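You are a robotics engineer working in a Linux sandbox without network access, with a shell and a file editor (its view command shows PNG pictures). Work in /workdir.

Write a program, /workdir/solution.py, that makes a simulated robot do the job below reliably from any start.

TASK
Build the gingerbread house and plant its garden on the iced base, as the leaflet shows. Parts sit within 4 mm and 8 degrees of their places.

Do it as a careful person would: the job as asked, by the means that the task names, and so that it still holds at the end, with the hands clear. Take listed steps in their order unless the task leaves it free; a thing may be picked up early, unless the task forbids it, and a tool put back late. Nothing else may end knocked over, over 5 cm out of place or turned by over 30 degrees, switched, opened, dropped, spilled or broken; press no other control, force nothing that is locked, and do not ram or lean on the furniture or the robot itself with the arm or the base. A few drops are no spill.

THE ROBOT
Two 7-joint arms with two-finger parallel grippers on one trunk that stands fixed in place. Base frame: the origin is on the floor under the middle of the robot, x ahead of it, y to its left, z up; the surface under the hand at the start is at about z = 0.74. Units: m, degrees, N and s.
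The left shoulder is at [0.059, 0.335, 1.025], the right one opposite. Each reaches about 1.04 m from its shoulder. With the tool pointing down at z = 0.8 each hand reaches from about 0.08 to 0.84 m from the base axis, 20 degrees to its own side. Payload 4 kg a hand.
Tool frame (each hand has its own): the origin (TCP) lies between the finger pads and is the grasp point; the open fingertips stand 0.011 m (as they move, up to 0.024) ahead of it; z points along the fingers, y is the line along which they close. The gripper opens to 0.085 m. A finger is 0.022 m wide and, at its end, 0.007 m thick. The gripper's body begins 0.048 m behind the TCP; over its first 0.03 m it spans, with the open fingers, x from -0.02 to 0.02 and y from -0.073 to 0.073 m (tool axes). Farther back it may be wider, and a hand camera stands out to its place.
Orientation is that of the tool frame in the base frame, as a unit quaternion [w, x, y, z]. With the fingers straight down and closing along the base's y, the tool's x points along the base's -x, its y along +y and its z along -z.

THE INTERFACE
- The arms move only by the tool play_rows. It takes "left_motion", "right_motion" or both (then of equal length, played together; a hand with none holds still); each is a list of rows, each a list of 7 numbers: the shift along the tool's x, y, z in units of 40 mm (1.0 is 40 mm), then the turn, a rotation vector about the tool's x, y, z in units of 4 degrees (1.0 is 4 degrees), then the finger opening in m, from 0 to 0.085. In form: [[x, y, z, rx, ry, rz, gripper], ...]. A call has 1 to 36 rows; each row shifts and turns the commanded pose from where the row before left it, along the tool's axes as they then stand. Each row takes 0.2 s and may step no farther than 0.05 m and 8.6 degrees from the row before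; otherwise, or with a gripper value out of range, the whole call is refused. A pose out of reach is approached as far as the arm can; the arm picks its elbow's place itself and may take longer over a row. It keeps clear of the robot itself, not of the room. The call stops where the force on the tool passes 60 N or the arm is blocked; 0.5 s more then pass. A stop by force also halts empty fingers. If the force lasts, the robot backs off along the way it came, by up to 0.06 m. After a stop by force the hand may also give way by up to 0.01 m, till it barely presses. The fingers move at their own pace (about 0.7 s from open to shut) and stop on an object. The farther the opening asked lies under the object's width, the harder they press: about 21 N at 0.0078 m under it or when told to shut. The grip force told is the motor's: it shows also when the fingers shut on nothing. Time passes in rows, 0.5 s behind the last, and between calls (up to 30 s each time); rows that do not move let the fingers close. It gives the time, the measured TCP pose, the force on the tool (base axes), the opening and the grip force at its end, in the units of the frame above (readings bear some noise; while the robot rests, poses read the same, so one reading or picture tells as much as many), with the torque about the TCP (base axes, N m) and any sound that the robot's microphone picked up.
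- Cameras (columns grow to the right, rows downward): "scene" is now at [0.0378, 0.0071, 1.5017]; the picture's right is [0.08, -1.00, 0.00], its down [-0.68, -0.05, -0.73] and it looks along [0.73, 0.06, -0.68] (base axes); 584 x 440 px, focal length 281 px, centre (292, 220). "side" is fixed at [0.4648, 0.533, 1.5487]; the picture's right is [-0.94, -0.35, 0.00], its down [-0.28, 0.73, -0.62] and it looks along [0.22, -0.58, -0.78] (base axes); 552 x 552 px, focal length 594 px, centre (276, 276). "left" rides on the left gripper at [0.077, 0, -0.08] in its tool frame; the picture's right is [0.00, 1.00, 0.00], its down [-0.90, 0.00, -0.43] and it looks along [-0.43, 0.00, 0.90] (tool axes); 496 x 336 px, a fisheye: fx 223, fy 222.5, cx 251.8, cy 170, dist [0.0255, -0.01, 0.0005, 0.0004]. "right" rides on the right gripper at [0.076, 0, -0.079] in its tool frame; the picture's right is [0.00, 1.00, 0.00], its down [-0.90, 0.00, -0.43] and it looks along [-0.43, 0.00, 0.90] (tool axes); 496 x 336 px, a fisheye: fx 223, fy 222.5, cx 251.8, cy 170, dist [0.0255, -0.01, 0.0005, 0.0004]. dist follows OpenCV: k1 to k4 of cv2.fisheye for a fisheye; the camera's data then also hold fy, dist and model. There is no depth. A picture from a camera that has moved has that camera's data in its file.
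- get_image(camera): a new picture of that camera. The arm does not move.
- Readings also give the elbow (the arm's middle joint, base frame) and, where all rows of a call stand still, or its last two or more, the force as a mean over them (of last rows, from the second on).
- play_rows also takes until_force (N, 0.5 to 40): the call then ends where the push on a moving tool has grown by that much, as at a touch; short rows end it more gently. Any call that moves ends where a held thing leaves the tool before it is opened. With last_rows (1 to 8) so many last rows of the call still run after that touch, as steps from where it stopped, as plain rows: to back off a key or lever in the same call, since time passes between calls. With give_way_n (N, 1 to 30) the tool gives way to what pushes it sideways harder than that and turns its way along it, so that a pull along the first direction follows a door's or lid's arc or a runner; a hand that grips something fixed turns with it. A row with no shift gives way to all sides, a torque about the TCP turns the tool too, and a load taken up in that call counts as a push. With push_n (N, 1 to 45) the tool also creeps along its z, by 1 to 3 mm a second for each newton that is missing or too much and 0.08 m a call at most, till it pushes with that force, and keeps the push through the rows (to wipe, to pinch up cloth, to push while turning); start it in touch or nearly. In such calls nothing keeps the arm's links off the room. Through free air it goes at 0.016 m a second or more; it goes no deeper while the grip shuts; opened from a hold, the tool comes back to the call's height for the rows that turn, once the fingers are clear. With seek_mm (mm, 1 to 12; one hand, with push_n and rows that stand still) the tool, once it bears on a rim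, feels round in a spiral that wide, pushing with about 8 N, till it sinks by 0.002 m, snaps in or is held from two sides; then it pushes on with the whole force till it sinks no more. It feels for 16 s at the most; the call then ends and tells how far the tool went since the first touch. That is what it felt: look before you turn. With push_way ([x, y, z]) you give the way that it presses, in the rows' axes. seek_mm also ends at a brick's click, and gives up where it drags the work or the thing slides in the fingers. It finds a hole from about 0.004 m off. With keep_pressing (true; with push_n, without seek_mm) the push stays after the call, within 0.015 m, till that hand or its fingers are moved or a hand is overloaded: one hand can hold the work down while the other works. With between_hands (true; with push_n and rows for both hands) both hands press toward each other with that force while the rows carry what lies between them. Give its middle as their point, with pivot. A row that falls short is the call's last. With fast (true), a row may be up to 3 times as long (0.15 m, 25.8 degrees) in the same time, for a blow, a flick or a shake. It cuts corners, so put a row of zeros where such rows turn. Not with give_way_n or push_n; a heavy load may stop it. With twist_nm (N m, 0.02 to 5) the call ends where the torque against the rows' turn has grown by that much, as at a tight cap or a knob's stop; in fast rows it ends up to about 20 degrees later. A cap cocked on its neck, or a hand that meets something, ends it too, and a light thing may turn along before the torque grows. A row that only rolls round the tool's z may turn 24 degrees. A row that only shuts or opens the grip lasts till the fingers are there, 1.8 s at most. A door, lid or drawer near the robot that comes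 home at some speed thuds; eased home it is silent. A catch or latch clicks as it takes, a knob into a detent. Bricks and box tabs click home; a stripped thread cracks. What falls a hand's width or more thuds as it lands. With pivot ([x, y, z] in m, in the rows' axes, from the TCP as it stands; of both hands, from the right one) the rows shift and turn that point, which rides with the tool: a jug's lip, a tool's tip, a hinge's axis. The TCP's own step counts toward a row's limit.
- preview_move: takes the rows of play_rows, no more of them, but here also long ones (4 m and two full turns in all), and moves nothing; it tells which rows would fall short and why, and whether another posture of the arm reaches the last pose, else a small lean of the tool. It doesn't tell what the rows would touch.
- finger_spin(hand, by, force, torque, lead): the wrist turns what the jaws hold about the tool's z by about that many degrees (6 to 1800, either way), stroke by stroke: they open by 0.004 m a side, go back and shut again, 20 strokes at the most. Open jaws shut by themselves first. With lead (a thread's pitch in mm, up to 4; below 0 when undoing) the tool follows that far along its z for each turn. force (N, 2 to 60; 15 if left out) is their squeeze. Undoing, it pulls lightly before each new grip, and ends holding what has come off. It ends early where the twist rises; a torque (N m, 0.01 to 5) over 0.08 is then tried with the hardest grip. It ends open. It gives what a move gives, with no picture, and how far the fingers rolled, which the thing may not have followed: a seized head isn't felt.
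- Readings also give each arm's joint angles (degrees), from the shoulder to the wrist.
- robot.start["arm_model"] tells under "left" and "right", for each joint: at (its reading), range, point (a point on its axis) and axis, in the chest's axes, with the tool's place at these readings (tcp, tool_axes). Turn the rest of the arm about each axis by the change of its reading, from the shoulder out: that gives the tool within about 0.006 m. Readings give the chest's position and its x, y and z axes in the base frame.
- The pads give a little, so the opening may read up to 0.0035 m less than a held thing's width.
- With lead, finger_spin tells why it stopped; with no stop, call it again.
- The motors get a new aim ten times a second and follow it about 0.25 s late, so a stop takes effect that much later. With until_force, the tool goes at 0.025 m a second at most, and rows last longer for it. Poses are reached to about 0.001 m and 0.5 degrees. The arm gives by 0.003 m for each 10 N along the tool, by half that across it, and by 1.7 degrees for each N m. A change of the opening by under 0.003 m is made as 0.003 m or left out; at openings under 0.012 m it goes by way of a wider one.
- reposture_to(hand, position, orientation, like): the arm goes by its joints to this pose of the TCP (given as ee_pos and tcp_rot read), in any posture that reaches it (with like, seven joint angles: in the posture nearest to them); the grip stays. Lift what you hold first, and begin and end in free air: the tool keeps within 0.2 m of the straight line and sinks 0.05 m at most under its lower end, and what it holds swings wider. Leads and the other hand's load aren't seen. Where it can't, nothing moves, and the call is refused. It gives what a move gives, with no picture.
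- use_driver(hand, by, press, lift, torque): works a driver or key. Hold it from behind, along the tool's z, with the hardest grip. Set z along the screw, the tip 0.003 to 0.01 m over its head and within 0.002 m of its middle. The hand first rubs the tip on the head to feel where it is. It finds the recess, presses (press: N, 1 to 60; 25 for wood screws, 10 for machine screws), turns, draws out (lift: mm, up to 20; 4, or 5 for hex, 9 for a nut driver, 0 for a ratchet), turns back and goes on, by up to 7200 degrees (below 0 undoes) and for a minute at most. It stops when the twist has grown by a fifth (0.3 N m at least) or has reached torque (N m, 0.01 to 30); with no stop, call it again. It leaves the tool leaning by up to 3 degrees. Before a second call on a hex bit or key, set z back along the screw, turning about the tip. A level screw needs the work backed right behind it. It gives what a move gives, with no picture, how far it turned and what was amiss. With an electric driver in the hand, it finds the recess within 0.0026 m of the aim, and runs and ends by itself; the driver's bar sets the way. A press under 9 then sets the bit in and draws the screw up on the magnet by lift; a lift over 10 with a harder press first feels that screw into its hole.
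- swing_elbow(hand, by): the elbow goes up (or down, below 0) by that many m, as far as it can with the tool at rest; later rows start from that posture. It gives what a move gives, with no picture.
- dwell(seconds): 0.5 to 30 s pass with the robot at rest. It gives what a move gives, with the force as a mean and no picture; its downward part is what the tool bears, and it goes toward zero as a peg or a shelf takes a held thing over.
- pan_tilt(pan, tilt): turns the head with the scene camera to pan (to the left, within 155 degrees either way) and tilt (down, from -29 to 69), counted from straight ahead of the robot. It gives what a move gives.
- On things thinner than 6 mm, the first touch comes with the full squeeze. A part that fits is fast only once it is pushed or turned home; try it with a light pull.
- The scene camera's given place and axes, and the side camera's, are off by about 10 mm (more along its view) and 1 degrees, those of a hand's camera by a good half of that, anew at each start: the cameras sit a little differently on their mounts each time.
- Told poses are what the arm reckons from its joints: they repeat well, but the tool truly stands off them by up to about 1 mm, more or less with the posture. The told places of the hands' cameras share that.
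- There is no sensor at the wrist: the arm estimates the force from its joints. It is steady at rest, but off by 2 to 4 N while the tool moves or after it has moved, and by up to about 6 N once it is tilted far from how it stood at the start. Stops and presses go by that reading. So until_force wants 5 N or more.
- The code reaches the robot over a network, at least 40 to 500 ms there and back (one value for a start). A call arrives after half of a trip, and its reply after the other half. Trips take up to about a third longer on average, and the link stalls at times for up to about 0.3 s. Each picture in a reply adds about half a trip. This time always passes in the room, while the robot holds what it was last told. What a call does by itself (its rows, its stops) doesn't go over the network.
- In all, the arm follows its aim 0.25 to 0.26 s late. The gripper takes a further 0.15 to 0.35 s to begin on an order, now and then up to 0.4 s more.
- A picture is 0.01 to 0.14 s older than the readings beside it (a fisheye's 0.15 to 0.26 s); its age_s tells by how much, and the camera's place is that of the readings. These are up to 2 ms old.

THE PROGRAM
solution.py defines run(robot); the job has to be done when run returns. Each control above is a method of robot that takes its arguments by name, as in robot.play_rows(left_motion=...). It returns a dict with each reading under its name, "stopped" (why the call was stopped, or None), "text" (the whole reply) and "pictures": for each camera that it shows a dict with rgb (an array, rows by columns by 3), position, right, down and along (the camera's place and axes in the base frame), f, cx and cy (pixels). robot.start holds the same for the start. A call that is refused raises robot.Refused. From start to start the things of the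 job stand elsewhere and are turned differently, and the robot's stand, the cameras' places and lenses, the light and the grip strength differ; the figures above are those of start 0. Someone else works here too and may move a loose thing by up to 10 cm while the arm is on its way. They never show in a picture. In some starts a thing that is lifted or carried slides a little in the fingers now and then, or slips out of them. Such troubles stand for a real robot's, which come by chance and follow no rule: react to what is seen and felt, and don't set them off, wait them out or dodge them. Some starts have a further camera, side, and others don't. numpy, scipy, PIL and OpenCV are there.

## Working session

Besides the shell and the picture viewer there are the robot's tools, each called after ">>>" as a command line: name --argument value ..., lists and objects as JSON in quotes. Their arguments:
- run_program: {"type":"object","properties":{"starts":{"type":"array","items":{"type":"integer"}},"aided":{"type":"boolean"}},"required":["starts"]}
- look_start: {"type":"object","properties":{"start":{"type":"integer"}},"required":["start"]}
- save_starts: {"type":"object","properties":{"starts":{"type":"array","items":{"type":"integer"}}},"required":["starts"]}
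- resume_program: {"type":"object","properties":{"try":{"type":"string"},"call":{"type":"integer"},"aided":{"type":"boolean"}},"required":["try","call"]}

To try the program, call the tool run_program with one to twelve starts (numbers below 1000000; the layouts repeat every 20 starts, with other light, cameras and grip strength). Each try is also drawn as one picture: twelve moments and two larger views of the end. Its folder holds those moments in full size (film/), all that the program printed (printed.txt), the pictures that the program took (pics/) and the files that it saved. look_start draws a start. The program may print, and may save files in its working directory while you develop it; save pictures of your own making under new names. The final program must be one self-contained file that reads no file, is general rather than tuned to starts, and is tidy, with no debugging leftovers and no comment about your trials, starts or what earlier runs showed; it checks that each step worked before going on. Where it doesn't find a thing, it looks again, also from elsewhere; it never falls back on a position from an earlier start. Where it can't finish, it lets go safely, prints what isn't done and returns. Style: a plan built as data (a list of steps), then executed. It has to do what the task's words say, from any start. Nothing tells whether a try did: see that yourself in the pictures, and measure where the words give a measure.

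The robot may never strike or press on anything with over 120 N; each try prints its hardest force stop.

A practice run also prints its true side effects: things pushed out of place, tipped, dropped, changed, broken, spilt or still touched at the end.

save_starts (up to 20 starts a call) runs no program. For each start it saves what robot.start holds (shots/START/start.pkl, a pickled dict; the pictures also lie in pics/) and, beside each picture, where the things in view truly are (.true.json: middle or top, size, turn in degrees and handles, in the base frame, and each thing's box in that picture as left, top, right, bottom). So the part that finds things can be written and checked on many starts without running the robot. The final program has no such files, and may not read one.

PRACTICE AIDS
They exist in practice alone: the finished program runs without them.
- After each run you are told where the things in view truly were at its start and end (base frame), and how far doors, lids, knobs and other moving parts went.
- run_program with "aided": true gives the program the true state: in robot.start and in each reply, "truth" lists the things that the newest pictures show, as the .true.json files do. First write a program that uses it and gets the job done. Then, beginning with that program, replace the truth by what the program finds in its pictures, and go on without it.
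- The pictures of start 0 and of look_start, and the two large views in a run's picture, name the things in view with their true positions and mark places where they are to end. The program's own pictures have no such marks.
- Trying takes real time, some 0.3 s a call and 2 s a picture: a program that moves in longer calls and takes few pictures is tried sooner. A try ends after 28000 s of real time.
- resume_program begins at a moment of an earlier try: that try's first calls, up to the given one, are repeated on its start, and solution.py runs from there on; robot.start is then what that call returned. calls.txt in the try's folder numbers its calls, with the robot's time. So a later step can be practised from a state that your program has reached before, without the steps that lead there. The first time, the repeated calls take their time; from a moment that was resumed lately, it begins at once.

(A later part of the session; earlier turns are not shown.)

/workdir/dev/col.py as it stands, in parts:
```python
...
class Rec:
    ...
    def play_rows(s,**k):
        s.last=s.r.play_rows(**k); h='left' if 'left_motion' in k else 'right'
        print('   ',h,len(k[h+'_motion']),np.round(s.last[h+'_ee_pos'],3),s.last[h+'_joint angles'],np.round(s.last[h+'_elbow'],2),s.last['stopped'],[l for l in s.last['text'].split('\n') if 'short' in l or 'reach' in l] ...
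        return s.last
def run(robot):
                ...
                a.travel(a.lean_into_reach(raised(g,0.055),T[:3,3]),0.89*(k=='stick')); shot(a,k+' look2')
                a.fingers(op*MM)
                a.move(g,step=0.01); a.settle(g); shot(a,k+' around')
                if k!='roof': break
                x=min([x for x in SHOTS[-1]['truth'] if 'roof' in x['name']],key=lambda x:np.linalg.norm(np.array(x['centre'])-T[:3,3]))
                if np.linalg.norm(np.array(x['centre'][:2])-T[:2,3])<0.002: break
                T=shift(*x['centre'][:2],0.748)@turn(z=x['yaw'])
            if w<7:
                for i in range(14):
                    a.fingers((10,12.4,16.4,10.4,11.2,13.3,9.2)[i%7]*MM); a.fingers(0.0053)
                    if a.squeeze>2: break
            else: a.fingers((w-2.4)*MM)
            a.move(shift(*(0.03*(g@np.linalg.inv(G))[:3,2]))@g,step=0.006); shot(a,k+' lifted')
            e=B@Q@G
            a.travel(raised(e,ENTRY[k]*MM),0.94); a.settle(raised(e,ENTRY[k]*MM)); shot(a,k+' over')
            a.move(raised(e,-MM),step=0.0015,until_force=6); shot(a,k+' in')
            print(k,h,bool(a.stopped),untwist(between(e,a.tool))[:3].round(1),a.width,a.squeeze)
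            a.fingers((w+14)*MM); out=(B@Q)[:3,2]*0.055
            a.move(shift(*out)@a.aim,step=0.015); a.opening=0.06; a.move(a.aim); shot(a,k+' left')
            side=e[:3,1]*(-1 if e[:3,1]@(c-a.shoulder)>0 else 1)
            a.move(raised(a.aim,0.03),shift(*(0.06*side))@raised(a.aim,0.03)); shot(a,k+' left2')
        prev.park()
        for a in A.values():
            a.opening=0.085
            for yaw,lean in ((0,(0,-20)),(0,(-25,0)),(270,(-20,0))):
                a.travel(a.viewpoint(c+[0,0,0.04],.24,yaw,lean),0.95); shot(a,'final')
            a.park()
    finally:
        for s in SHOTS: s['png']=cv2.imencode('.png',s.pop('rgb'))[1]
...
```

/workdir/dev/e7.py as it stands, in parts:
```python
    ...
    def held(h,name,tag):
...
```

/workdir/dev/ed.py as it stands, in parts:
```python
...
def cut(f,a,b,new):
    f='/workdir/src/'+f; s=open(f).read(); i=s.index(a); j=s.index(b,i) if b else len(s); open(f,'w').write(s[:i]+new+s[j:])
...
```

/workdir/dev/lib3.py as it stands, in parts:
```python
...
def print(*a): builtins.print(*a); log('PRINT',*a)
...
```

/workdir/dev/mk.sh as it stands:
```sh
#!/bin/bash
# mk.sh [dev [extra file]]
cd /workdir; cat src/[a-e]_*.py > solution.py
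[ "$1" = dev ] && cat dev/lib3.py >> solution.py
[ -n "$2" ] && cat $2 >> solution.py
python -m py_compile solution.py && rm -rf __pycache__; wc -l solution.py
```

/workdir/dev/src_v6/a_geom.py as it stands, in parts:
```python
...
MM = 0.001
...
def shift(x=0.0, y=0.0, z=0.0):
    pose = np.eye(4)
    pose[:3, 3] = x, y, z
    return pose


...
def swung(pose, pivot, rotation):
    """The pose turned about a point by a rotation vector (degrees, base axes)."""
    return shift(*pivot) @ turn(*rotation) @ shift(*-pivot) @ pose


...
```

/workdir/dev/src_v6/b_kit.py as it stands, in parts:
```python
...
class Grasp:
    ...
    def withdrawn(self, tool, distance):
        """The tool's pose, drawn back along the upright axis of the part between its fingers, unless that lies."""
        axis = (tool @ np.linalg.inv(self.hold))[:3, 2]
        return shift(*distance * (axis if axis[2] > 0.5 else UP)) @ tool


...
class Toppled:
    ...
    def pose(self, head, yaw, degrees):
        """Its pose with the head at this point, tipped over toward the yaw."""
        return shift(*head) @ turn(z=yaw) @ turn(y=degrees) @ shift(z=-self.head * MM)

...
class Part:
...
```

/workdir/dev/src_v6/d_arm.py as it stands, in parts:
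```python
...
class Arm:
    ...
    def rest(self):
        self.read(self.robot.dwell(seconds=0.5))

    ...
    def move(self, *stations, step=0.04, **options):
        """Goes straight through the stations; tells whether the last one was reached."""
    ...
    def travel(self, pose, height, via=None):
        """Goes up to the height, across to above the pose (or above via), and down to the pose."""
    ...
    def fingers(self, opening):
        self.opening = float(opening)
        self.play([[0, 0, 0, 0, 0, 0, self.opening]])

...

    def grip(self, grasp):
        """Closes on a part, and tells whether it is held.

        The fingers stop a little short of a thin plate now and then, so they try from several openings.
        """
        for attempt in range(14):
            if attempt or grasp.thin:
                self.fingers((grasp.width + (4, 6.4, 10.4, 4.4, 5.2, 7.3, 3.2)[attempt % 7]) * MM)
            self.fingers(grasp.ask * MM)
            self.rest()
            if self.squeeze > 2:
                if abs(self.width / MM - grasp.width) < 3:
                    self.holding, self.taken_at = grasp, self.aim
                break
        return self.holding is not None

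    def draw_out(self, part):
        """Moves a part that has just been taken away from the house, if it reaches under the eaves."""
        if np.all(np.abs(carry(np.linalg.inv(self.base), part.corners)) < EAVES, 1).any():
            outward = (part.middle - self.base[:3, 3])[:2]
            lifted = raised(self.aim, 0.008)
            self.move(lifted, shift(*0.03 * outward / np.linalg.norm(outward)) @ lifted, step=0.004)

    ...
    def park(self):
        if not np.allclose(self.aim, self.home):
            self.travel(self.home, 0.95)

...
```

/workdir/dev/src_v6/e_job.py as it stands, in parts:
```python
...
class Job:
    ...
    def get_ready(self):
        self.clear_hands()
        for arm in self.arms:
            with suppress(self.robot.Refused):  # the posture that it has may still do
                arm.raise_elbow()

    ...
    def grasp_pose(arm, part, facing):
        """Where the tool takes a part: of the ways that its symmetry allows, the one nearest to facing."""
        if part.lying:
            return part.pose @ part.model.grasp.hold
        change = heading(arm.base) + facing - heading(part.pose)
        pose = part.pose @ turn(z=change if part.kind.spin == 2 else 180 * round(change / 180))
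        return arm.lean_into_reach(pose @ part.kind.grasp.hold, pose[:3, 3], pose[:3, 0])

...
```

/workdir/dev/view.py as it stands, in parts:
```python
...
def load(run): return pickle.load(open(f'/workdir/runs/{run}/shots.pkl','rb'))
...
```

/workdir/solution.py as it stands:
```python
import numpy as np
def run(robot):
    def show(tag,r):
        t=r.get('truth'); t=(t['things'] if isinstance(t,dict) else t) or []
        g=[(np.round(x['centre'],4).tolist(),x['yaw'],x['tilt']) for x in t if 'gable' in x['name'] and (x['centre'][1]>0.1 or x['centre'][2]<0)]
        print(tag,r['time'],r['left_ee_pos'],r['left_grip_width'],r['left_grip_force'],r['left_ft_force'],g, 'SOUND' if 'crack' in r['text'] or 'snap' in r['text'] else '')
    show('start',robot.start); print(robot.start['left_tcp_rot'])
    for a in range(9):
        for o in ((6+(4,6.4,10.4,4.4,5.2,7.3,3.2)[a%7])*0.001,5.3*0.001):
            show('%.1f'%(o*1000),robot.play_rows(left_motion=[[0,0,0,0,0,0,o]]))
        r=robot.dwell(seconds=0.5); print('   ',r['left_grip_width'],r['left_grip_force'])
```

>>> resume_program --try "054_start154" --call 273 --aided true

```text
start 154: the program ran to its end; ended at 381 s after 27 calls; force stops 0; side effects: house gable0 broken; picture: runs/055_start154/film.png
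truly, at the start (base frame, m): gingerbread wall middle [0.723, 0.235, 0.773], turned -90.0 degrees; gingerbread gable middle [0.793, 0.235, 0.792], turned -90.0 degrees; gingerbread roof middle [0.648, 0.235, 0.759], turned 0.0 degrees; gingerbread wall middle [0.723, -0.255, 0.773], turned -90.0 degrees; gingerbread gable middle [0.793, -0.255, 0.792], turned -90.0 degrees; gingerbread roof middle [0.648, -0.255, 0.759], turned 0.0 degrees; peppermint stick middle [0.799, -0.01, 0.764], turned 0.0 degrees; sugar tree middle [0.568, 0.155, 0.78], turned -90.0 degrees; sugar tree middle [0.568, 0.251, 0.78], turned -90.0 degrees; sugar tree middle [0.568, -0.25, 0.78], turned -90.0 degrees; orange lollipop middle [0.568, 0.203, 0.78], turned -90.0 degrees; orange lollipop middle [0.568, -0.31, 0.78], turned -90.0 degrees; red toadstool middle [0.568, 0.299, 0.771], turned -90.0 degrees; red toadstool middle [0.568, -0.19, 0.771], turned -90.0 degrees; iced base middle [0.653, -0.01, 0.759], turned -90.0 degrees; green work board middle [0.683, -0.01, 0.752], turned -90.0 degrees
truly, at the end (base frame, m): gingerbread wall middle [0.653, 0.03, 0.789], turned 180.0 degrees; gingerbread gable middle [-11.306, -8.095, -59.956], turned -90.0 degrees; gingerbread roof middle [0.648, 0.235, 0.759], turned 0.0 degrees; gingerbread wall middle [0.653, -0.05, 0.789], turned -1.0 degrees; gingerbread gable middle [0.693, -0.011, 0.808], turned -90.0 degrees; gingerbread roof middle [0.648, -0.255, 0.759], turned 0.0 degrees; peppermint stick middle [0.799, -0.01, 0.764], turned 0.0 degrees; sugar tree middle [0.568, 0.155, 0.78], turned -90.0 degrees; sugar tree middle [0.568, 0.251, 0.78], turned -90.0 degrees; sugar tree middle [0.568, -0.25, 0.78], turned -90.0 degrees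; orange lollipop middle [0.568, 0.203, 0.78], turned -90.0 degrees; orange lollipop middle [0.568, -0.31, 0.78], turned -90.0 degrees; red toadstool middle [0.568, 0.299, 0.771], turned -90.0 degrees; red toadstool middle [0.568, -0.19, 0.771], turned -90.0 degrees; green work board middle [0.683, -0.01, 0.752], turned -90.0 degrees; iced base middle [0.653, -0.01, 0.759], turned -90.0 degrees
start 349.4 [0.7902, 0.235, 0.8156] 0.0281 0.2 [0.0, 0.6, 1.0] [([0.793, 0.235, 0.792], -90.0, 0)] 
[-0.051, -0.7, 0.706, -0.094]
10.0 350.8 [0.7902, 0.2349, 0.8155] 0.0099 0.0 [-0.1, 0.6, 1.0] [([0.792, 0.235, 0.792], -90.0, 1)] 
5.3 352.3 [0.7901, 0.2349, 0.8155] 0.0028 17.4 [0.0, 0.7, 0.9] [([-11.306, -8.095, -59.956], -90.0, 3)] 
    0.0028 18.6
12.4 354.6 [0.7901, 0.2348, 0.8156] 0.012 0.1 [0.1, 0.7, 0.9] [([-11.306, -8.095, -59.956], -90.0, 3)] 
5.3 355.7 [0.7901, 0.2348, 0.8155] 0.006 0.1 [0.0, 0.5, 1.0] [([-11.306, -8.095, -59.956], -90.0, 3)] 
    0.006 0.1
16.4 357.9 [0.7901, 0.2348, 0.8155] 0.0161 0.1 [0.1, 0.5, 0.8] [([-11.306, -8.095, -59.956], -90.0, 3)] 
5.3 359.1 [0.7901, 0.2348, 0.8155] 0.006 0.2 [0.1, 0.7, 1.0] [([-11.306, -8.095, -59.956], -90.0, 3)] 
    0.006 0.1
10.4 361.1 [0.7901, 0.2348, 0.8155] 0.0099 0.1 [0.0, 0.5, 0.8] [([-11.306, -8.095, -59.956], -90.0, 3)] 
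5.3 362.7 [0.7901, 0.2348, 0.8155] 0.006 0.2 [0.1, 0.6, 1.0] [([-11.306, -8.095, -59.956], -90.0, 3)] 
    0.006 0.0
11.2 364.7 [0.7901, 0.2348, 0.8155] 0.0108 0.1 [0.1, 0.6, 1.1] [([-11.306, -8.095, -59.956], -90.0, 3)] 
5.3 365.9 [0.7901, 0.2348, 0.8155] 0.0055 0.1 [0.2, 0.6, 0.9] [([-11.306, -8.095, -59.956], -90.0, 3)] 
    0.0055 0.0
13.3 367.9 [0.7901, 0.2348, 0.8155] 0.0129 0.1 [0.0, 0.5, 0.9] [([-11.306, -8.095, -59.956], -90.0, 3)] 
5.3 369.1 [0.7901, 0.2348, 0.8155] 0.0055 0.0 [0.2, 0.6, 0.9] [([-11.306, -8.095, -59.956], -90.0, 3)] 
    0.0055 0.0
9.2 371.4 [0.7901, 0.2348, 0.8155] 0.0097 0.1 [0.1, 0.6, 0.9] [([-11.306, -8.095, -59.956], -90.0, 3)] 
5.3 372.8 [0.7901, 0.2348, 0.8155] 0.0048 0.1 [0.0, 0.6, 0.9] [([-11.306, -8.095, -59.956], -90.0, 3)] 
    0.0048 0.1
10.0 374.8 [0.7901, 0.2348, 0.8155] 0.0097 0.0 [0.1, 0.6, 1.0] [([-11.306, -8.095, -59.956], -90.0, 3)] 
5.3 376.2 [0.7901, 0.2348, 0.8155] 0.0048 0.2 [0.1, 0.6, 1.0] [([-11.306, -8.095, -59.956], -90.0, 3)] 
    0.0048 0.1
12.4 378.4 [0.7901, 0.2348, 0.8155] 0.0129 0.1 [0.1, 0.5, 0.9] [([-11.306, -8.095, -59.956], -90.0, 3)] 
5.3 379.6 [0.7901, 0.2348, 0.8155] 0.0055 0.1 [0.1, 0.4, 0.9] [([-11.306, -8.095, -59.956], -90.0, 3)] 
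    0.0055 0.1
```

```bash
cd /workdir && python3 - <<'E'
from scipy.spatial.transform import Rotation as R
import numpy as np,glob,pickle
M=R.from_quat([-0.7,0.706,-0.094,-0.051]).as_matrix(); print(M.round(4), np.degrees(np.arcsin(M[2,1])), np.degrees(np.arctan2(M[1,1],-M[0,1])))
for f in sorted(glob.glob('runs/*/printed.txt')):
    L=[l.split() for l in open(f) if l.startswith('G ')]
    S=[l for l in L if l[1]=='shut']
    if S:
        print(f,len(S),'max force',sorted(float(l[5]) for l in S)[-5:], 'widths',sorted(set(l[4] for l in S)))
s=pickle.load(open('shots/900/start.pkl','rb'))
m=s['arm_model']['left']
print(m if not isinstance(m,dict) else {k:v for k,v in m.items()})
for i in range(900,910):
    s=pickle.load(open(f'shots/{i}/start.pkl','rb')); print([ (k,v) for k,v in s.items() if 'chest' in k and 'pos' in k])
E
```

```text
[[-0.0147 -0.9981  0.0596]
 [-0.9789  0.0022 -0.2042]
 [ 0.2036 -0.0613 -0.9771]] -3.516489119600981 0.12636204668564124
{'at': [-5.96, 31.42, -42.15, 79.67, 21.03, 76.83, 143.29], 'range': [[-175.0, 175.0], [-126.0, 126.0], [-175.0, 175.0], [2.0, 145.0], [-175.0, 175.0], [-117.0, 117.0], [-175.0, 175.0]], 'point': [[0.06, 0.33, -0.1284], [0.0594, 0.3353, 0.0], [0.1679, 0.3531, 0.1795], [0.2738, 0.3594, 0.3613], [0.4334, 0.2329, 0.3161], [0.516, 0.1711, 0.2921], [0.5159, 0.1709, 0.1246]], 'axis': [[0.0, 0.0, -1.0], [-0.1038, 0.9946, 0.0], [0.5185, 0.0541, 0.8533], [0.4926, 0.7969, -0.3498], [0.7806, -0.5823, -0.2272], [0.5978, 0.8016, -0.0005], [0.0003, -0.0008, -1.0]], 'slides': [False, False, False, False, False, False, False], 'tcp': [0.5159, 0.1707, -0.0174], 'tool_axes': [[-1.0, 0.0001, -0.0003], [0.0001, 1.0, -0.0008], [0.0003, -0.0008, -1.0]]}
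[('chest position', [0.0, 0.0001, 1.0249])]
[('chest position', [-0.0, 0.0001, 1.025])]
[('chest position', [-0.0001, 0.0, 1.0249])]
[('chest position', [0.0001, -0.0001, 1.0248])]
[('chest position', [-0.0001, 0.0002, 1.0247])]
[('chest position', [-0.0001, 0.0, 1.0247])]
[('chest position', [0.0001, -0.0, 1.0248])]
[('chest position', [0.0, 0.0, 1.0248])]
[('chest position', [0.0, -0.0, 1.0247])]
[('chest position', [0.0001, -0.0002, 1.0249])]
```

```bash
cd /workdir && grep -l "shut" runs/*/printed.txt | head; for d in runs/01[0-7]* runs/019* runs/02[0-3]*; do echo $d $(wc -l < $d/printed.txt) $(sed -n '12p' $d/printed.txt | cut -c1-110); done | awk '{split($1,a,"_"); if(a[1]!=l)print; l=a[1]}'; grep -h "broken" runs/*/printed.txt | head -3
```

```text
runs/010_start4 0
runs/011_start2 0
runs/012_start5 0
runs/013_start10 0
runs/014_start16 0
runs/015_start7 11
runs/016_start7 11
runs/017_start7 0
runs/019_start15 0
runs/020_start15 0
runs/021_start15 0
runs/022_start15 0
runs/023_start14 0
```

```bash
cd /workdir && cat > dev/gx.py <<'E'
import numpy as np
def gable(r):
    t=r.get('truth'); t=(t['things'] if isinstance(t,dict) else t) or []
    return [(round(x['centre'][0]*1000),x['tilt']) for x in t if 'gable' in x['name'] and (x['centre'][1]>0.1 or x['centre'][2]<0)]
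def seq(robot,*os):
    out=[]
    for o in os:
        t0=seq.t; r=robot.play_rows(left_motion=[[0,0,0,0,0,0,o*0.001]]); seq.t=r['time']
        out.append('%.1f>%.1f/%.1fN %.1fs %s'%(o,r['left_grip_width']*1000,r['left_grip_force'],seq.t-t0,gable(r)[0]) if o<20 else '')
    print(*out); return gable(r)[0][0]>0
seq.t=0
E
cat dev/gx.py > solution.py; cat >> solution.py <<'E'
def run(robot):
    robot.dwell(seconds=0.7)
    for i in range(12):
        if not seq(robot,*([28] if i else []),10,5.3): break
E
```

```text
(no output)
```

>>> resume_program --try "054_start154" --call 273 --aided true

```text
start 154: the program ran to its end; ended at 397 s after 36 calls; force stops 0; side effects: house gable0 is still touched; picture: runs/056_start154/film.png
truly, at the start (base frame, m): gingerbread wall middle [0.723, 0.235, 0.773], turned -90.0 degrees; gingerbread gable middle [0.793, 0.235, 0.792], turned -90.0 degrees; gingerbread roof middle [0.648, 0.235, 0.759], turned 0.0 degrees; gingerbread wall middle [0.723, -0.255, 0.773], turned -90.0 degrees; gingerbread gable middle [0.793, -0.255, 0.792], turned -90.0 degrees; gingerbread roof middle [0.648, -0.255, 0.759], turned 0.0 degrees; peppermint stick middle [0.799, -0.01, 0.764], turned 0.0 degrees; sugar tree middle [0.568, 0.155, 0.78], turned -90.0 degrees; sugar tree middle [0.568, 0.251, 0.78], turned -90.0 degrees; sugar tree middle [0.568, -0.25, 0.78], turned -90.0 degrees; orange lollipop middle [0.568, 0.203, 0.78], turned -90.0 degrees; orange lollipop middle [0.568, -0.31, 0.78], turned -90.0 degrees; red toadstool middle [0.568, 0.299, 0.771], turned -90.0 degrees; red toadstool middle [0.568, -0.19, 0.771], turned -90.0 degrees; iced base middle [0.653, -0.01, 0.759], turned -90.0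 degrees; green work board middle [0.683, -0.01, 0.752], turned -90.0 degrees
truly, at the end (base frame, m): gingerbread wall middle [0.653, 0.03, 0.789], turned 180.0 degrees; gingerbread gable middle [0.791, 0.235, 0.792], turned -90.0 degrees; gingerbread roof middle [0.648, 0.235, 0.759], turned 0.0 degrees; gingerbread wall middle [0.653, -0.05, 0.789], turned -1.0 degrees; gingerbread gable middle [0.693, -0.011, 0.808], turned -90.0 degrees; gingerbread roof middle [0.648, -0.255, 0.759], turned 0.0 degrees; peppermint stick middle [0.799, -0.01, 0.764], turned 0.0 degrees; sugar tree middle [0.568, 0.155, 0.78], turned -90.0 degrees; sugar tree middle [0.568, 0.251, 0.78], turned -90.0 degrees; sugar tree middle [0.568, -0.25, 0.78], turned -90.0 degrees; orange lollipop middle [0.568, 0.203, 0.78], turned -90.0 degrees; orange lollipop middle [0.568, -0.31, 0.78], turned -90.0 degrees; red toadstool middle [0.568, 0.299, 0.771], turned -90.0 degrees; red toadstool middle [0.568, -0.19, 0.771], turned -90.0 degrees; green work board middle [0.683, -0.01, 0.752], turned -90.0 degrees; iced base middle [0.653, -0.01, 0.759], turned -90.0 degrees
10.0>9.9/0.0N 352.0s (792, 1) 5.3>6.0/22.8N 1.6s (792, 3)
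 10.0>9.9/0.1N 1.1s (793, 2) 5.3>6.0/2.5N 1.4s (791, 3)
 10.0>9.9/0.2N 1.2s (793, 2) 5.3>6.0/1.6N 1.4s (791, 3)
 10.0>9.9/0.2N 1.2s (793, 2) 5.3>6.0/1.1N 1.6s (791, 3)
 10.0>9.9/0.1N 1.2s (793, 2) 5.3>6.0/1.0N 1.6s (791, 3)
 10.0>9.9/0.0N 1.2s (793, 2) 5.3>6.0/1.1N 1.4s (791, 3)
 10.0>9.9/0.1N 1.2s (793, 2) 5.3>6.0/0.1N 1.6s (791, 3)
 10.0>9.9/0.2N 1.2s (793, 2) 5.3>6.0/0.1N 1.3s (791, 3)
 10.0>9.9/0.1N 1.2s (793, 2) 5.3>6.0/0.7N 1.6s (791, 3)
 10.0>9.9/0.0N 1.2s (790, 5) 5.3>6.0/2.7N 1.5s (791, 3)
 10.0>9.9/0.1N 1.2s (793, 2) 5.3>6.0/0.4N 1.5s (791, 3)
 10.0>9.9/0.0N 1.2s (793, 2) 5.3>6.0/0.0N 1.5s (791, 3)
```

```bash
cd /workdir && cat dev/gx.py > solution.py; cat >> solution.py <<'E'
def run(robot):
    up=[0.2036,-0.0613,-0.9771]
    def mv(d):
        r=robot.play_rows(left_motion=[[0,-0.03*d/8*1,-d/8,0,0,0,0.028]]*10); r=robot.dwell(seconds=0.7); print(r['left_ee_pos'],gable(r))
    mv(1); seq(robot,10,5.3); seq(robot,28,10,5.3); seq(robot,28); mv(-1)
    for i in range(3):
        if not seq(robot,*([28] if i else []),10,5.3): break
E
```

```text
(no output)
```

>>> resume_program --try "054_start154" --call 273 --aided true

```text
start 154: the program ran to its end; ended at 375 s after 18 calls; force stops 0; side effects: house gable0 is still touched; picture: runs/057_start154/film.png
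truly, at the start (base frame, m): gingerbread wall middle [0.723, 0.235, 0.773], turned -90.0 degrees; gingerbread gable middle [0.793, 0.235, 0.792], turned -90.0 degrees; gingerbread roof middle [0.648, 0.235, 0.759], turned 0.0 degrees; gingerbread wall middle [0.723, -0.255, 0.773], turned -90.0 degrees; gingerbread gable middle [0.793, -0.255, 0.792], turned -90.0 degrees; gingerbread roof middle [0.648, -0.255, 0.759], turned 0.0 degrees; peppermint stick middle [0.799, -0.01, 0.764], turned 0.0 degrees; sugar tree middle [0.568, 0.155, 0.78], turned -90.0 degrees; sugar tree middle [0.568, 0.251, 0.78], turned -90.0 degrees; sugar tree middle [0.568, -0.25, 0.78], turned -90.0 degrees; orange lollipop middle [0.568, 0.203, 0.78], turned -90.0 degrees; orange lollipop middle [0.568, -0.31, 0.78], turned -90.0 degrees; red toadstool middle [0.568, 0.299, 0.771], turned -90.0 degrees; red toadstool middle [0.568, -0.19, 0.771], turned -90.0 degrees; iced base middle [0.653, -0.01, 0.759], turned -90.0 degrees; green work board middle [0.683, -0.01, 0.752], turned -90.0 degrees
truly, at the end (base frame, m): gingerbread wall middle [0.653, 0.03, 0.789], turned 180.0 degrees; gingerbread gable middle [0.792, 0.235, 0.792], turned -90.0 degrees; gingerbread roof middle [0.648, 0.235, 0.759], turned 0.0 degrees; gingerbread wall middle [0.653, -0.05, 0.789], turned -1.0 degrees; gingerbread gable middle [0.693, -0.011, 0.808], turned -90.0 degrees; gingerbread roof middle [0.648, -0.255, 0.759], turned 0.0 degrees; peppermint stick middle [0.799, -0.01, 0.764], turned 0.0 degrees; sugar tree middle [0.568, 0.155, 0.78], turned -90.0 degrees; sugar tree middle [0.568, 0.251, 0.78], turned -90.0 degrees; sugar tree middle [0.568, -0.25, 0.78], turned -90.0 degrees;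 orange lollipop middle [0.568, 0.203, 0.78], turned -90.0 degrees; orange lollipop middle [0.568, -0.31, 0.78], turned -90.0 degrees; red toadstool middle [0.568, 0.299, 0.771], turned -90.0 degrees; red toadstool middle [0.568, -0.19, 0.771], turned -90.0 degrees; green work board middle [0.683, -0.01, 0.752], turned -90.0 degrees; iced base middle [0.653, -0.01, 0.759], turned -90.0 degrees
[0.7881, 0.245, 0.8644] [(793, 0)]
10.0>9.9/0.1N 354.4s (793, 0) 5.3>6.0/0.0N 1.5s (793, 0)
 10.0>9.9/0.1N 1.2s (793, 0) 5.3>6.0/0.0N 1.3s (793, 0)

[0.79, 0.235, 0.8158] [(793, 0)]
10.0>9.9/0.1N 5.0s (792, 1) 5.3>6.0/0.9N 1.6s (792, 3)
 10.0>9.9/0.0N 1.2s (793, 2) 5.3>6.0/1.7N 1.6s (792, 3)
 10.0>9.9/0.0N 1.2s (793, 2) 5.3>6.0/1.3N 1.4s (792, 3)
```

```bash
cd /workdir && cat > dev/gy.py <<'E'

# ======== grip statistics on the plates
import os
rng=np.random.default_rng(int.from_bytes(os.urandom(4),'little')); OUT=open('grips.txt','w')
_read=Arm.read
def read(s,r): s.last=r; _read(s,r)
Arm.read=read
def true(arm,name,p):
    t=arm.last.get('truth'); t=(t['things'] if isinstance(t,dict) else t) or []
    L=[x for x in t if name in x['name'] and np.linalg.norm(np.array(x['centre'])[:2]-p)<0.02]
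    return L[0] if L else None
def run(robot):
    job=Job(robot); job.get_ready()
    for kind,x in ((GABLE,793),(WALL,723)):
        for arm in job.arms:
            arm.base=at(653,-10,764); part=Part(kind,at(x,-10+245*arm.side,748,90))
            tool=job.grasp_pose(arm,part,90*arm.side)
            if kind is WALL: tool=swung(tool,part.pose[:3,3],np.array([0,-3.0,0]))
            arm.opening=0.028; arm.travel(kind.grasp.withdrawn(tool,0.055),0.9); arm.move(tool,step=0.01)
            n=0
            for i in range(40):
                off=rng.uniform(-1.8,1.8); arm.opening=0.028
                arm.move(shift(off*MM)@tool,step=0.01); arm.rest(); off=(arm.tool-tool)[0,3]/MM
                for j in range(2):
                    pre,ask=rng.uniform(9,17),rng.uniform(5.2,6.1)
                    arm.fingers(pre*MM); w0=arm.width; t0=arm.last['time']; arm.fingers(ask*MM)
                    T=true(arm,kind.name,part.pose[:2,3])
                    print(kind.name,arm.name,j,'%.2f %.2f %.1f %.2f %.1f %.1f %.1f'%(off,pre,w0/MM,ask,arm.width/MM,arm.squeeze,arm.last['time']-t0),int(T is None),file=OUT,flush=True)
                    if T is None: break
                if T is None: break
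            arm.fingers(0.028); arm.move(kind.grasp.withdrawn(arm.aim,0.055),step=0.015); arm.park()
    arm=job.arms[0]
    for i in range(40):
        pre,ask=rng.uniform(9,17),rng.uniform(5.2,6.1)
        arm.fingers(pre*MM); w0=arm.width; t0=arm.last['time']; arm.fingers(ask*MM)
        print('air',arm.name,0,'%.2f %.2f %.1f %.2f %.1f %.1f %.1f'%(0,pre,w0/MM,ask,arm.width/MM,arm.squeeze,arm.last['time']-t0),0,file=OUT,flush=True)
E
dev/mk.sh "" dev/gy.py
```

```text
1381 solution.py
```

>>> run_program --starts '[921,922,923]' --aided true

```text
start 921: the program ran to its end; ended at 516 s after 416 calls; force stops 0; side effects: house gable0 broken; house side1 broken; house gable1 broken; picture: runs/058_start921/film.png
truly, at the start (base frame, m): gingerbread wall middle [0.723, 0.235, 0.773], turned -90.0 degrees; gingerbread gable middle [0.793, 0.235, 0.792], turned -90.0 degrees; gingerbread roof middle [0.648, 0.235, 0.759], turned 0.0 degrees; gingerbread wall middle [0.723, -0.255, 0.773], turned -90.0 degrees; gingerbread gable middle [0.793, -0.255, 0.792], turned -90.0 degrees; gingerbread roof middle [0.648, -0.255, 0.759], turned 0.0 degrees; peppermint stick middle [0.799, -0.01, 0.764], turned 0.0 degrees; sugar tree middle [0.568, 0.155, 0.78], turned -90.0 degrees; sugar tree middle [0.568, 0.251, 0.78], turned -90.0 degrees; sugar tree middle [0.568, -0.25, 0.78], turned -90.0 degrees; orange lollipop middle [0.568, 0.203, 0.78], turned -90.0 degrees; orange lollipop middle [0.568, -0.31, 0.78], turned -90.0 degrees; red toadstool middle [0.568, 0.299, 0.771], turned -90.0 degrees; red toadstool middle [0.568, -0.19, 0.771], turned -90.0 degrees; iced base middle [0.653, -0.01, 0.759], turned -90.0 degrees; green work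 board middle [0.683, -0.01, 0.752], turned -90.0 degrees
truly, at the end (base frame, m): gingerbread wall middle [0.724, 0.235, 0.773], turned -90.0 degrees; gingerbread gable middle [-11.307, -8.095, -59.956], turned -90.0 degrees; gingerbread roof middle [0.648, 0.235, 0.759], turned 0.0 degrees; gingerbread wall middle [-13.305, -8.095, -59.975], turned -90.0 degrees; gingerbread gable middle [-14.307, -8.094, -59.956], turned -90.0 degrees; gingerbread roof middle [0.648, -0.255, 0.759], turned 0.0 degrees; peppermint stick middle [0.799, -0.01, 0.764], turned 0.0 degrees; sugar tree middle [0.568, 0.155, 0.78], turned -90.0 degrees; sugar tree middle [0.568, 0.251, 0.78], turned -90.0 degrees; sugar tree middle [0.568, -0.25, 0.78], turned -90.0 degrees; orange lollipop middle [0.568, 0.203, 0.78], turned -90.0 degrees; orange lollipop middle [0.568, -0.31, 0.78], turned -90.0 degrees; red toadstool middle [0.568, 0.299, 0.771], turned -90.0 degrees; red toadstool middle [0.568, -0.19, 0.771], turned -90.0 degrees

start 922: the program ran to its end; ended at 1125 s after 936 calls; force stops 0; side effects: house side1 broken; picture: runs/058_start922/film.png
truly, at the start (base frame, m): gingerbread wall middle [0.723, 0.235, 0.773], turned -90.0 degrees; gingerbread gable middle [0.793, 0.235, 0.792], turned -90.0 degrees; gingerbread roof middle [0.648, 0.235, 0.759], turned 0.0 degrees; gingerbread wall middle [0.723, -0.255, 0.773], turned -90.0 degrees; gingerbread gable middle [0.793, -0.255, 0.792], turned -90.0 degrees; gingerbread roof middle [0.648, -0.255, 0.759], turned 0.0 degrees; peppermint stick middle [0.799, -0.01, 0.764], turned 0.0 degrees; sugar tree middle [0.568, 0.155, 0.78], turned -90.0 degrees; sugar tree middle [0.568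, 0.251, 0.78], turned -90.0 degrees; sugar tree middle [0.568, -0.25, 0.78], turned -90.0 degrees; orange lollipop middle [0.568, 0.203, 0.78], turned -90.0 degrees; orange lollipop middle [0.568, -0.31, 0.78], turned -90.0 degrees; red toadstool middle [0.568, 0.299, 0.771], turned -90.0 degrees; red toadstool middle [0.568, -0.19, 0.771], turned -90.0 degrees; iced base middle [0.653, -0.01, 0.759], turned -90.0 degrees; green work board middle [0.683, -0.01, 0.752], turned -90.0 degrees
truly, at the end (base frame, m): gingerbread wall middle [0.723, 0.235, 0.773], turned -90.0 degrees; gingerbread gable middle [0.793, 0.235, 0.792], turned -90.0 degrees; gingerbread roof middle [0.648, 0.235, 0.759], turned 0.0 degrees; gingerbread wall middle [-13.305, -8.095, -59.975], turned -90.0 degrees; gingerbread gable middle [0.788, -0.256, 0.792], turned -90.0 degrees; gingerbread roof middle [0.648, -0.255, 0.759], turned 0.0 degrees; peppermint stick middle [0.799, -0.01, 0.764], turned 0.0 degrees; sugar tree middle [0.568, 0.155, 0.78], turned -90.0 degrees; sugar tree middle [0.568, 0.251, 0.78], turned -90.0 degrees; sugar tree middle [0.568, -0.25, 0.78], turned -90.0 degrees; orange lollipop middle [0.568, 0.203, 0.78], turned -90.0 degrees; orange lollipop middle [0.568, -0.31, 0.78], turned -90.0 degrees; red toadstool middle [0.568, 0.299, 0.771], turned -90.0 degrees; red toadstool middle [0.568, -0.19, 0.771], turned -90.0 degrees

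start 923: the program ran to its end; ended at 1092 s after 886 calls; force stops 0; side effects: house gable0 broken; house side1 broken; picture: runs/058_start923/film.png
truly, at the start (base frame, m): gingerbread wall middle [0.723, 0.235, 0.773], turned -90.0 degrees; gingerbread gable middle [0.793, 0.235, 0.792], turned -90.0 degrees; gingerbread roof middle [0.648, 0.235, 0.759], turned 0.0 degrees; gingerbread wall middle [0.723, -0.255, 0.773], turned -90.0 degrees; gingerbread gable middle [0.793, -0.255, 0.792], turned -90.0 degrees; gingerbread roof middle [0.648, -0.255, 0.759], turned 0.0 degrees; peppermint stick middle [0.799, -0.01, 0.764], turned 0.0 degrees; sugar tree middle [0.568, 0.155, 0.78], turned -90.0 degrees; sugar tree middle [0.568, 0.251, 0.78], turned -90.0 degrees; sugar tree middle [0.568, -0.25, 0.78], turned -90.0 degrees; orange lollipop middle [0.568, 0.203, 0.78], turned -90.0 degrees; orange lollipop middle [0.568, -0.31, 0.78], turned -90.0 degrees; red toadstool middle [0.568, 0.299, 0.771], turned -90.0 degrees; red toadstool middle [0.568, -0.19, 0.771], turned -90.0 degrees
truly, at the end (base frame, m): gingerbread wall middle [0.724, 0.235, 0.773], turned -90.0 degrees; gingerbread gable middle [-11.306, -8.095, -59.956], turned -90.0 degrees; gingerbread roof middle [0.648, 0.235, 0.759], turned 0.0 degrees; gingerbread wall middle [-13.304, -8.095, -59.975], turned -90.0 degrees; gingerbread gable middle [0.794, -0.256, 0.792], turned -90.0 degrees; gingerbread roof middle [0.648, -0.255, 0.759], turned 0.0 degrees; peppermint stick middle [0.799, -0.01, 0.764], turned 0.0 degrees; sugar tree middle [0.568, 0.155, 0.78], turned -90.0 degrees; sugar tree middle [0.568, 0.251, 0.78], turned -90.0 degrees; sugar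 tree middle [0.568, -0.25, 0.78], turned -90.0 degrees; orange lollipop middle [0.568, 0.203, 0.78], turned -90.0 degrees; orange lollipop middle [0.568, -0.31, 0.78], turned -90.0 degrees; red toadstool middle [0.568, 0.299, 0.771], turned -90.0 degrees; red toadstool middle [0.568, -0.19, 0.771], turned -90.0 degrees
```

```bash
cd /workdir; cat > dev/gz.py <<'E'
import glob,sys,numpy as np,collections
R=[]
for f in sorted(glob.glob('runs/%s*/grips.txt'%sys.argv[1])):
    for l in open(f):
        a=l.split(); R.append((f.split('start')[1][:3],a[0],a[1],int(a[2]),*map(float,a[3:])))
print('latches'); 
for r in R:
    if r[9]>9 or r[11]: print(*r)
import matplotlib; matplotlib.use('Agg'); import matplotlib.pyplot as P
E
python3 dev/gz.py 058 2>&1 | tail -40; python3 - <<'E'
import glob,numpy as np,collections
R=[]
for f in sorted(glob.glob('/workdir/runs/058*/grips.txt')):
    for l in open(f):
        a=l.split(); R.append((f.split('start')[1][:3],a[0],a[1],int(a[2]),*map(float,a[3:])))
for st in ('921','922','923'):
  for air in (True,False):
    X=[r for r in R if r[0]==st and (r[1]=='air')==air]
    print(st,'air' if air else 'plate')
    for lo in np.arange(5.2,6.1,0.15):
        Y=[r for r in X if lo<=r[7]<lo+0.15]
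        print('  ask %.2f'%lo,dict(sorted(collections.Counter(r[8] for r in Y).items())),'' if air else np.histogram([r[9] for r in Y],[0,1,2,3,4,6,9,99])[0])
E
```

```text
latches
921 gable left 0 -1.55 16.82 17.1 5.75 2.7 24.9 1.2 1.0
921 gable right 0 -1.65 13.5 14.1 5.27 10.8 0.1 1.9 1.0
921 wall right 0 -0.94 11.16 11.1 5.51 6.9 32.6 1.4 1.0
922 wall right 0 -1.44 11.07 11.2 5.25 6.4 36.1 0.9 1.0
923 gable left 0 -1.25 14.25 13.9 5.56 2.9 25.0 1.2 1.0
923 wall right 0 1.06 14.81 15.1 5.49 6.7 29.7 1.3 1.0
Traceback (most recent call last):
  File "/workdir/dev/gz.py", line 9, in <module>
    import matplotlib; matplotlib.use('Agg'); import matplotlib.pyplot as P
    ^^^^^^^^^^^^^^^^^
ModuleNotFoundError: No module named 'matplotlib'
921 air
  ask 5.20 {4.5: 2, 5.7: 1, 6.0: 1} 
  ask 5.35 {4.5: 1, 4.8: 6, 5.1: 1, 5.7: 1, 6.0: 1, 6.3: 2} 
  ask 5.50 {6.0: 2, 6.3: 1} 
  ask 5.65 {4.8: 1, 5.7: 1, 6.0: 4, 6.3: 1} 
  ask 5.80 {5.1: 1, 6.3: 1} 
  ask 5.95 {5.1: 3, 5.7: 4, 6.0: 2, 6.3: 1, 6.9: 2} 
921 plate
  ask 5.20 {6.0: 15, 10.8: 1} [9 1 2 0 4 0 0]
  ask 5.35 {6.0: 13, 6.3: 3} [7 3 3 0 3 0 0]
  ask 5.50 {6.0: 13, 6.3: 2, 6.9: 1} [6 1 0 4 4 0 1]
  ask 5.65 {2.7: 1, 6.0: 11, 6.3: 8} [17  2  0  0  0  0  1]
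  ask 5.80 {6.0: 10, 6.3: 3, 6.9: 1} [10  1  2  1  0  0  0]
  ask 5.95 {6.0: 11, 6.3: 8, 6.9: 2} [20  0  1  0  0  0  0]
922 air
  ask 5.20 {4.1: 1, 4.3: 1, 5.2: 2, 5.6: 2, 6.0: 3} 
  ask 5.35 {4.8: 1, 5.2: 1, 5.6: 1, 6.0: 4, 6.4: 1} 
  ask 5.50 {5.2: 2, 5.6: 1, 6.4: 2} 
  ask 5.65 {4.8: 3, 5.2: 2, 5.6: 1, 6.0: 3, 6.4: 1} 
  ask 5.80 {5.6: 1, 6.0: 2, 6.4: 1} 
  ask 5.95 {5.6: 1, 6.9: 3} 
922 plate
  ask 5.20 {6.0: 60, 6.4: 1} [42  3  2  2  8  3  1]
  ask 5.35 {6.0: 33, 6.4: 5} [18  3  2  3  8  4  0]
  ask 5.50 {6.0: 39, 6.4: 12} [34  3  1  2 11  0  0]
  ask 5.65 {6.0: 32, 6.4: 6, 6.9: 1} [31  1  1  4  2  0  0]
  ask 5.80 {6.0: 31, 6.4: 15, 6.9: 5} [41  3  4  2  1  0  0]
  ask 5.95 {6.0: 18, 6.4: 14, 6.9: 5} [34  1  1  0  1  0  0]
923 air
  ask 5.20 {4.3: 1, 4.8: 1, 5.3: 1, 5.5: 1} 
  ask 5.35 {4.3: 2, 5.3: 1, 6.0: 1} 
  ask 5.50 {4.8: 2, 5.3: 2, 6.5: 2} 
  ask 5.65 {4.8: 1, 5.5: 1, 6.0: 1} 
  ask 5.80 {5.3: 1, 5.5: 2, 6.0: 3, 6.7: 3} 
  ask 5.95 {5.3: 3, 5.5: 4, 6.0: 2, 6.5: 4, 6.7: 1} 
923 plate
  ask 5.20 {6.0: 47} [21  1  2  8 14  1  0]
  ask 5.35 {6.0: 37, 6.5: 11, 6.7: 1} [37  1  3  2  5  0  1]
  ask 5.50 {2.9: 1, 6.0: 44, 6.5: 21} [49  3  1  5  7  0  1]
  ask 5.65 {6.0: 32, 6.5: 7} [28  4  3  4  0  0  0]
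  ask 5.80 {6.0: 16, 6.5: 5, 6.7: 1} [22  0  0  0  0  0  0]
  ask 5.95 {6.0: 24, 6.5: 9, 6.7: 4} [32  1  2  2  0  0  0]
```

```bash
cd /workdir && cat runs/058*/grips.txt | awk '$1!="air" && $8>6.15 && $9>0.8 && $9<9' | head -20; cat runs/058*/grips.txt | awk '$1!="air" && $3==0{n++; if($4>0.9||$4<-0.9)m++}END{print n,m}'
python3 - <<'E'
exec(open('dev/ed.py').read())
cut(D,'    def grip(self, grasp):','    def draw_out(','''    def grip(self, grasp):
        """Closes on a part, and tells whether it is held.

        A plate is worked into line in stages, since the jaws press with full force where they are held up
        a millimetre short. They also stop a little short by themselves, so they try from several openings.
        """
        reached = grasp.width + (2 if grasp.thin else 0)
        for attempt in range(28):
            if attempt or grasp.thin:
                self.fingers((grasp.width + (6.4, 4.4, 10.4, 5.2, 4, 7.3, 3.2)[attempt % 7]) * MM)
            self.fingers((grasp.ask + max(0, reached - grasp.width)) * MM)
            self.rest()
            reached = min(reached, self.width / MM)
            if self.squeeze > 2:
                if abs(self.width / MM - grasp.width) < 3:
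                    self.holding, self.taken_at = grasp, self.aim
                break
            if reached < grasp.ask + 0.3:  # nothing is there
                break
        return self.holding is not None

''')
E
sed -n '/def grip/,/def draw_out/p' src/d_arm.py; cat dev/ed.py; grep -h "grip #" runs/*/log.txt | awk '$5>7{print $3,int($5+.5)}' | sort | uniq -c
```

```text
wall left 0 -1.24 12.43 12.0 5.64 6.3 1.2 1.2 0
wall left 0 -1.64 15.65 15.9 5.49 6.3 1.5 1.2 0
wall left 0 -1.84 16.78 16.8 5.69 6.3 1.7 1.0 0
wall left 0 -1.64 10.95 10.8 5.67 6.3 1.0 0.9 0
gable right 0 -2.05 13.86 14.0 5.95 6.4 1.4 1.2 0
323 152
    def grip(self, grasp):
        """Closes on a part, and tells whether it is held.

        A plate is worked into line in stages, since the jaws press with full force where they are held up
        a millimetre short. They also stop a little short by themselves, so they try from several openings.
        """
        reached = grasp.width + (2 if grasp.thin else 0)
        for attempt in range(28):
            if attempt or grasp.thin:
                self.fingers((grasp.width + (6.4, 4.4, 10.4, 5.2, 4, 7.3, 3.2)[attempt % 7]) * MM)
            self.fingers((grasp.ask + max(0, reached - grasp.width)) * MM)
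            self.rest()
            reached = min(reached, self.width / MM)
            if self.squeeze > 2:
                if abs(self.width / MM - grasp.width) < 3:
                    self.holding, self.taken_at = grasp, self.aim
                break
            if reached < grasp.ask + 0.3:  # nothing is there
                break
        return self.holding is not None

    def draw_out(self, part):
def sub(f,a,b):
    f='/workdir/src/'+f; s=open(f).read(); assert s.count(a)==1,(f,a,s.count(a)); open(f,'w').write(s.replace(a,b))
def cut(f,a,b,new):
    f='/workdir/src/'+f; s=open(f).read(); i=s.index(a); j=s.index(b,i) if b else len(s); open(f,'w').write(s[:i]+new+s[j:])
A,B,C,D,E='a_geom.py','b_kit.py','c_view.py','d_arm.py','e_job.py'
    103 True 12
    120 True 18
     29 True 19
     52 True 20
     70 True 21
    125 True 22
      1 True 23
```

```bash
cd /workdir && python3 - <<'E'
s=open('dev/gy.py').read()
i=s.index('            n=0'); 
s=s[:i]+'''            for i in range(14):
                off=rng.uniform(1.0,1.8)*(-1)**i; arm.opening=0.028
                arm.move(shift(off*MM)@tool,step=0.01); arm.rest(); off=(arm.tool-tool)[0,3]/MM
                SEQ.clear(); ok=arm.grip(kind.grasp); arm.holding=None
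                T=true(arm,kind.name,part.pose[:2,3])
                print(kind.name,arm.name,'%.2f'%off,ok,'BROKEN' if T is None else 'whole',*SEQ[1::2],file=OUT,flush=True)
                if T is None: break
                arm.fingers(0.028)
            arm.fingers(0.028); arm.move(kind.grasp.withdrawn(arm.aim,0.055),step=0.015); arm.park()
SEQ=[]; _f=Arm.fingers
def fingers(s,o): _f(s,o); SEQ.append('%.1f>%.1f/%.1f'%(o/MM,s.width/MM,s.squeeze))
Arm.fingers=fingers
'''
open('dev/gy2.py','w').write(s)
E
dev/mk.sh "" dev/gy2.py
```

```text
1381 solution.py
```

>>> run_program --starts '[921,922,923]' --aided true

```text
start 921: the program ran to its end; ended at 1105 s after 934 calls; force stops 0; side effects: house side0 broken; house gable0 broken; picture: runs/059_start921/film.png
truly, at the start (base frame, m): gingerbread wall middle [0.723, 0.235, 0.773], turned -90.0 degrees; gingerbread gable middle [0.793, 0.235, 0.792], turned -90.0 degrees; gingerbread roof middle [0.648, 0.235, 0.759], turned 0.0 degrees; gingerbread wall middle [0.723, -0.255, 0.773], turned -90.0 degrees; gingerbread gable middle [0.793, -0.255, 0.792], turned -90.0 degrees; gingerbread roof middle [0.648, -0.255, 0.759], turned 0.0 degrees; peppermint stick middle [0.799, -0.01, 0.764], turned 0.0 degrees; sugar tree middle [0.568, 0.155, 0.78], turned -90.0 degrees; sugar tree middle [0.568, 0.251, 0.78], turned -90.0 degrees; sugar tree middle [0.568, -0.25, 0.78], turned -90.0 degrees; orange lollipop middle [0.568, 0.203, 0.78], turned -90.0 degrees; orange lollipop middle [0.568, -0.31, 0.78], turned -90.0 degrees; red toadstool middle [0.568, 0.299, 0.771], turned -90.0 degrees; red toadstool middle [0.568, -0.19, 0.771], turned -90.0 degrees; iced base middle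 [0.653, -0.01, 0.759], turned -90.0 degrees; green work board middle [0.683, -0.01, 0.752], turned -90.0 degrees
truly, at the end (base frame, m): gingerbread wall middle [-10.305, -8.096, -59.975], turned -90.0 degrees; gingerbread gable middle [-11.307, -8.095, -59.956], turned -90.0 degrees; gingerbread roof middle [0.648, 0.235, 0.759], turned 0.0 degrees; gingerbread wall middle [0.722, -0.255, 0.773], turned -90.0 degrees; gingerbread gable middle [0.792, -0.256, 0.792], turned -90.0 degrees; gingerbread roof middle [0.648, -0.255, 0.759], turned 0.0 degrees; peppermint stick middle [0.799, -0.01, 0.764], turned 0.0 degrees; sugar tree middle [0.568, 0.155, 0.78], turned -90.0 degrees; sugar tree middle [0.568, 0.251, 0.78], turned -90.0 degrees; sugar tree middle [0.568, -0.25, 0.78], turned -90.0 degrees; orange lollipop middle [0.568, 0.203, 0.78], turned -90.0 degrees; orange lollipop middle [0.568, -0.31, 0.78], turned -90.0 degrees; red toadstool middle [0.568, 0.299, 0.771], turned -90.0 degrees; red toadstool middle [0.568, -0.19, 0.771], turned -90.0 degrees

start 922: the program ran to its end; ended at 1171 s after 1002 calls; force stops 0; side effects: none; picture: runs/059_start922/film.png
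truly, at the start (base frame, m): gingerbread wall middle [0.723, 0.235, 0.773], turned -90.0 degrees; gingerbread gable middle [0.793, 0.235, 0.792], turned -90.0 degrees; gingerbread roof middle [0.648, 0.235, 0.759], turned 0.0 degrees; gingerbread wall middle [0.723, -0.255, 0.773], turned -90.0 degrees; gingerbread gable middle [0.793, -0.255, 0.792], turned -90.0 degrees; gingerbread roof middle [0.648, -0.255, 0.759], turned 0.0 degrees; peppermint stick middle [0.799, -0.01, 0.764], turned 0.0 degrees; sugar tree middle [0.568, 0.155, 0.78], turned -90.0 degrees; sugar tree middle [0.568, 0.251, 0.78], turned -90.0 degrees; sugar tree middle [0.568, -0.25, 0.78], turned -90.0 degrees; orange lollipop middle [0.568, 0.203, 0.78], turned -90.0 degrees; orange lollipop middle [0.568, -0.31, 0.78], turned -90.0 degrees; red toadstool middle [0.568, 0.299, 0.771], turned -90.0 degrees; red toadstool middle [0.568, -0.19, 0.771], turned -90.0 degrees; iced base middle [0.653, -0.01, 0.759], turned -90.0 degrees; green work board middle [0.683, -0.01, 0.752], turned -90.0 degrees
truly, at the end (base frame, m): gingerbread wall middle [0.722, 0.235, 0.773], turned -90.0 degrees; gingerbread gable middle [0.792, 0.235, 0.792], turned -90.0 degrees; gingerbread roof middle [0.648, 0.235, 0.759], turned 0.0 degrees; gingerbread wall middle [0.722, -0.255, 0.773], turned -90.0 degrees; gingerbread gable middle [0.792, -0.256, 0.792], turned -90.0 degrees; gingerbread roof middle [0.648, -0.255, 0.759], turned 0.0 degrees; peppermint stick middle [0.799, -0.01, 0.764], turned 0.0 degrees; sugar tree middle [0.568, 0.155, 0.78], turned -90.0 degrees; sugar tree middle [0.568, 0.251, 0.78], turned -90.0 degrees; sugar tree middle [0.568, -0.25, 0.78], turned -90.0 degrees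; orange lollipop middle [0.568, 0.203, 0.78], turned -90.0 degrees; orange lollipop middle [0.568, -0.31, 0.78], turned -90.0 degrees; red toadstool middle [0.568, 0.299, 0.771], turned -90.0 degrees; red toadstool middle [0.568, -0.19, 0.771], turned -90.0 degrees

start 923: the program ran to its end; ended at 1214 s after 1010 calls; force stops 0; side effects: house side1 broken; picture: runs/059_start923/film.png
truly, at the start (base frame, m): gingerbread wall middle [0.723, 0.235, 0.773], turned -90.0 degrees; gingerbread gable middle [0.793, 0.235, 0.792], turned -90.0 degrees; gingerbread roof middle [0.648, 0.235, 0.759], turned 0.0 degrees; gingerbread wall middle [0.723, -0.255, 0.773], turned -90.0 degrees; gingerbread gable middle [0.793, -0.255, 0.792], turned -90.0 degrees; gingerbread roof middle [0.648, -0.255, 0.759], turned 0.0 degrees; peppermint stick middle [0.799, -0.01, 0.764], turned 0.0 degrees; sugar tree middle [0.568, 0.155, 0.78], turned -90.0 degrees; sugar tree middle [0.568, 0.251, 0.78], turned -90.0 degrees; sugar tree middle [0.568, -0.25, 0.78], turned -90.0 degrees; orange lollipop middle [0.568, 0.203, 0.78], turned -90.0 degrees; orange lollipop middle [0.568, -0.31, 0.78], turned -90.0 degrees; red toadstool middle [0.568, 0.299, 0.771], turned -90.0 degrees; red toadstool middle [0.568, -0.19, 0.771], turned -90.0 degrees
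truly, at the end (base frame, m): gingerbread wall middle [0.722, 0.235, 0.773], turned -90.0 degrees; gingerbread gable middle [0.793, 0.235, 0.792], turned -90.0 degrees; gingerbread roof middle [0.648, 0.235, 0.759], turned 0.0 degrees; gingerbread wall middle [-13.305, -8.095, -59.975], turned -90.0 degrees; gingerbread gable middle [0.792, -0.256, 0.792], turned -90.0 degrees; gingerbread roof middle [0.648, -0.255, 0.759], turned 0.0 degrees; peppermint stick middle [0.799, -0.01, 0.764], turned 0.0 degrees; sugar tree middle [0.568, 0.155, 0.78], turned -90.0 degrees; sugar tree middle [0.568, 0.251, 0.78], turned -90.0 degrees; sugar tree middle [0.568, -0.25, 0.78], turned -90.0 degrees; orange lollipop middle [0.568, 0.203, 0.78], turned -90.0 degrees; orange lollipop middle [0.568, -0.31, 0.78], turned -90.0 degrees; red toadstool middle [0.568, 0.299, 0.771], turned -90.0 degrees; red toadstool middle [0.568, -0.19, 0.771], turned -90.0 degrees
```

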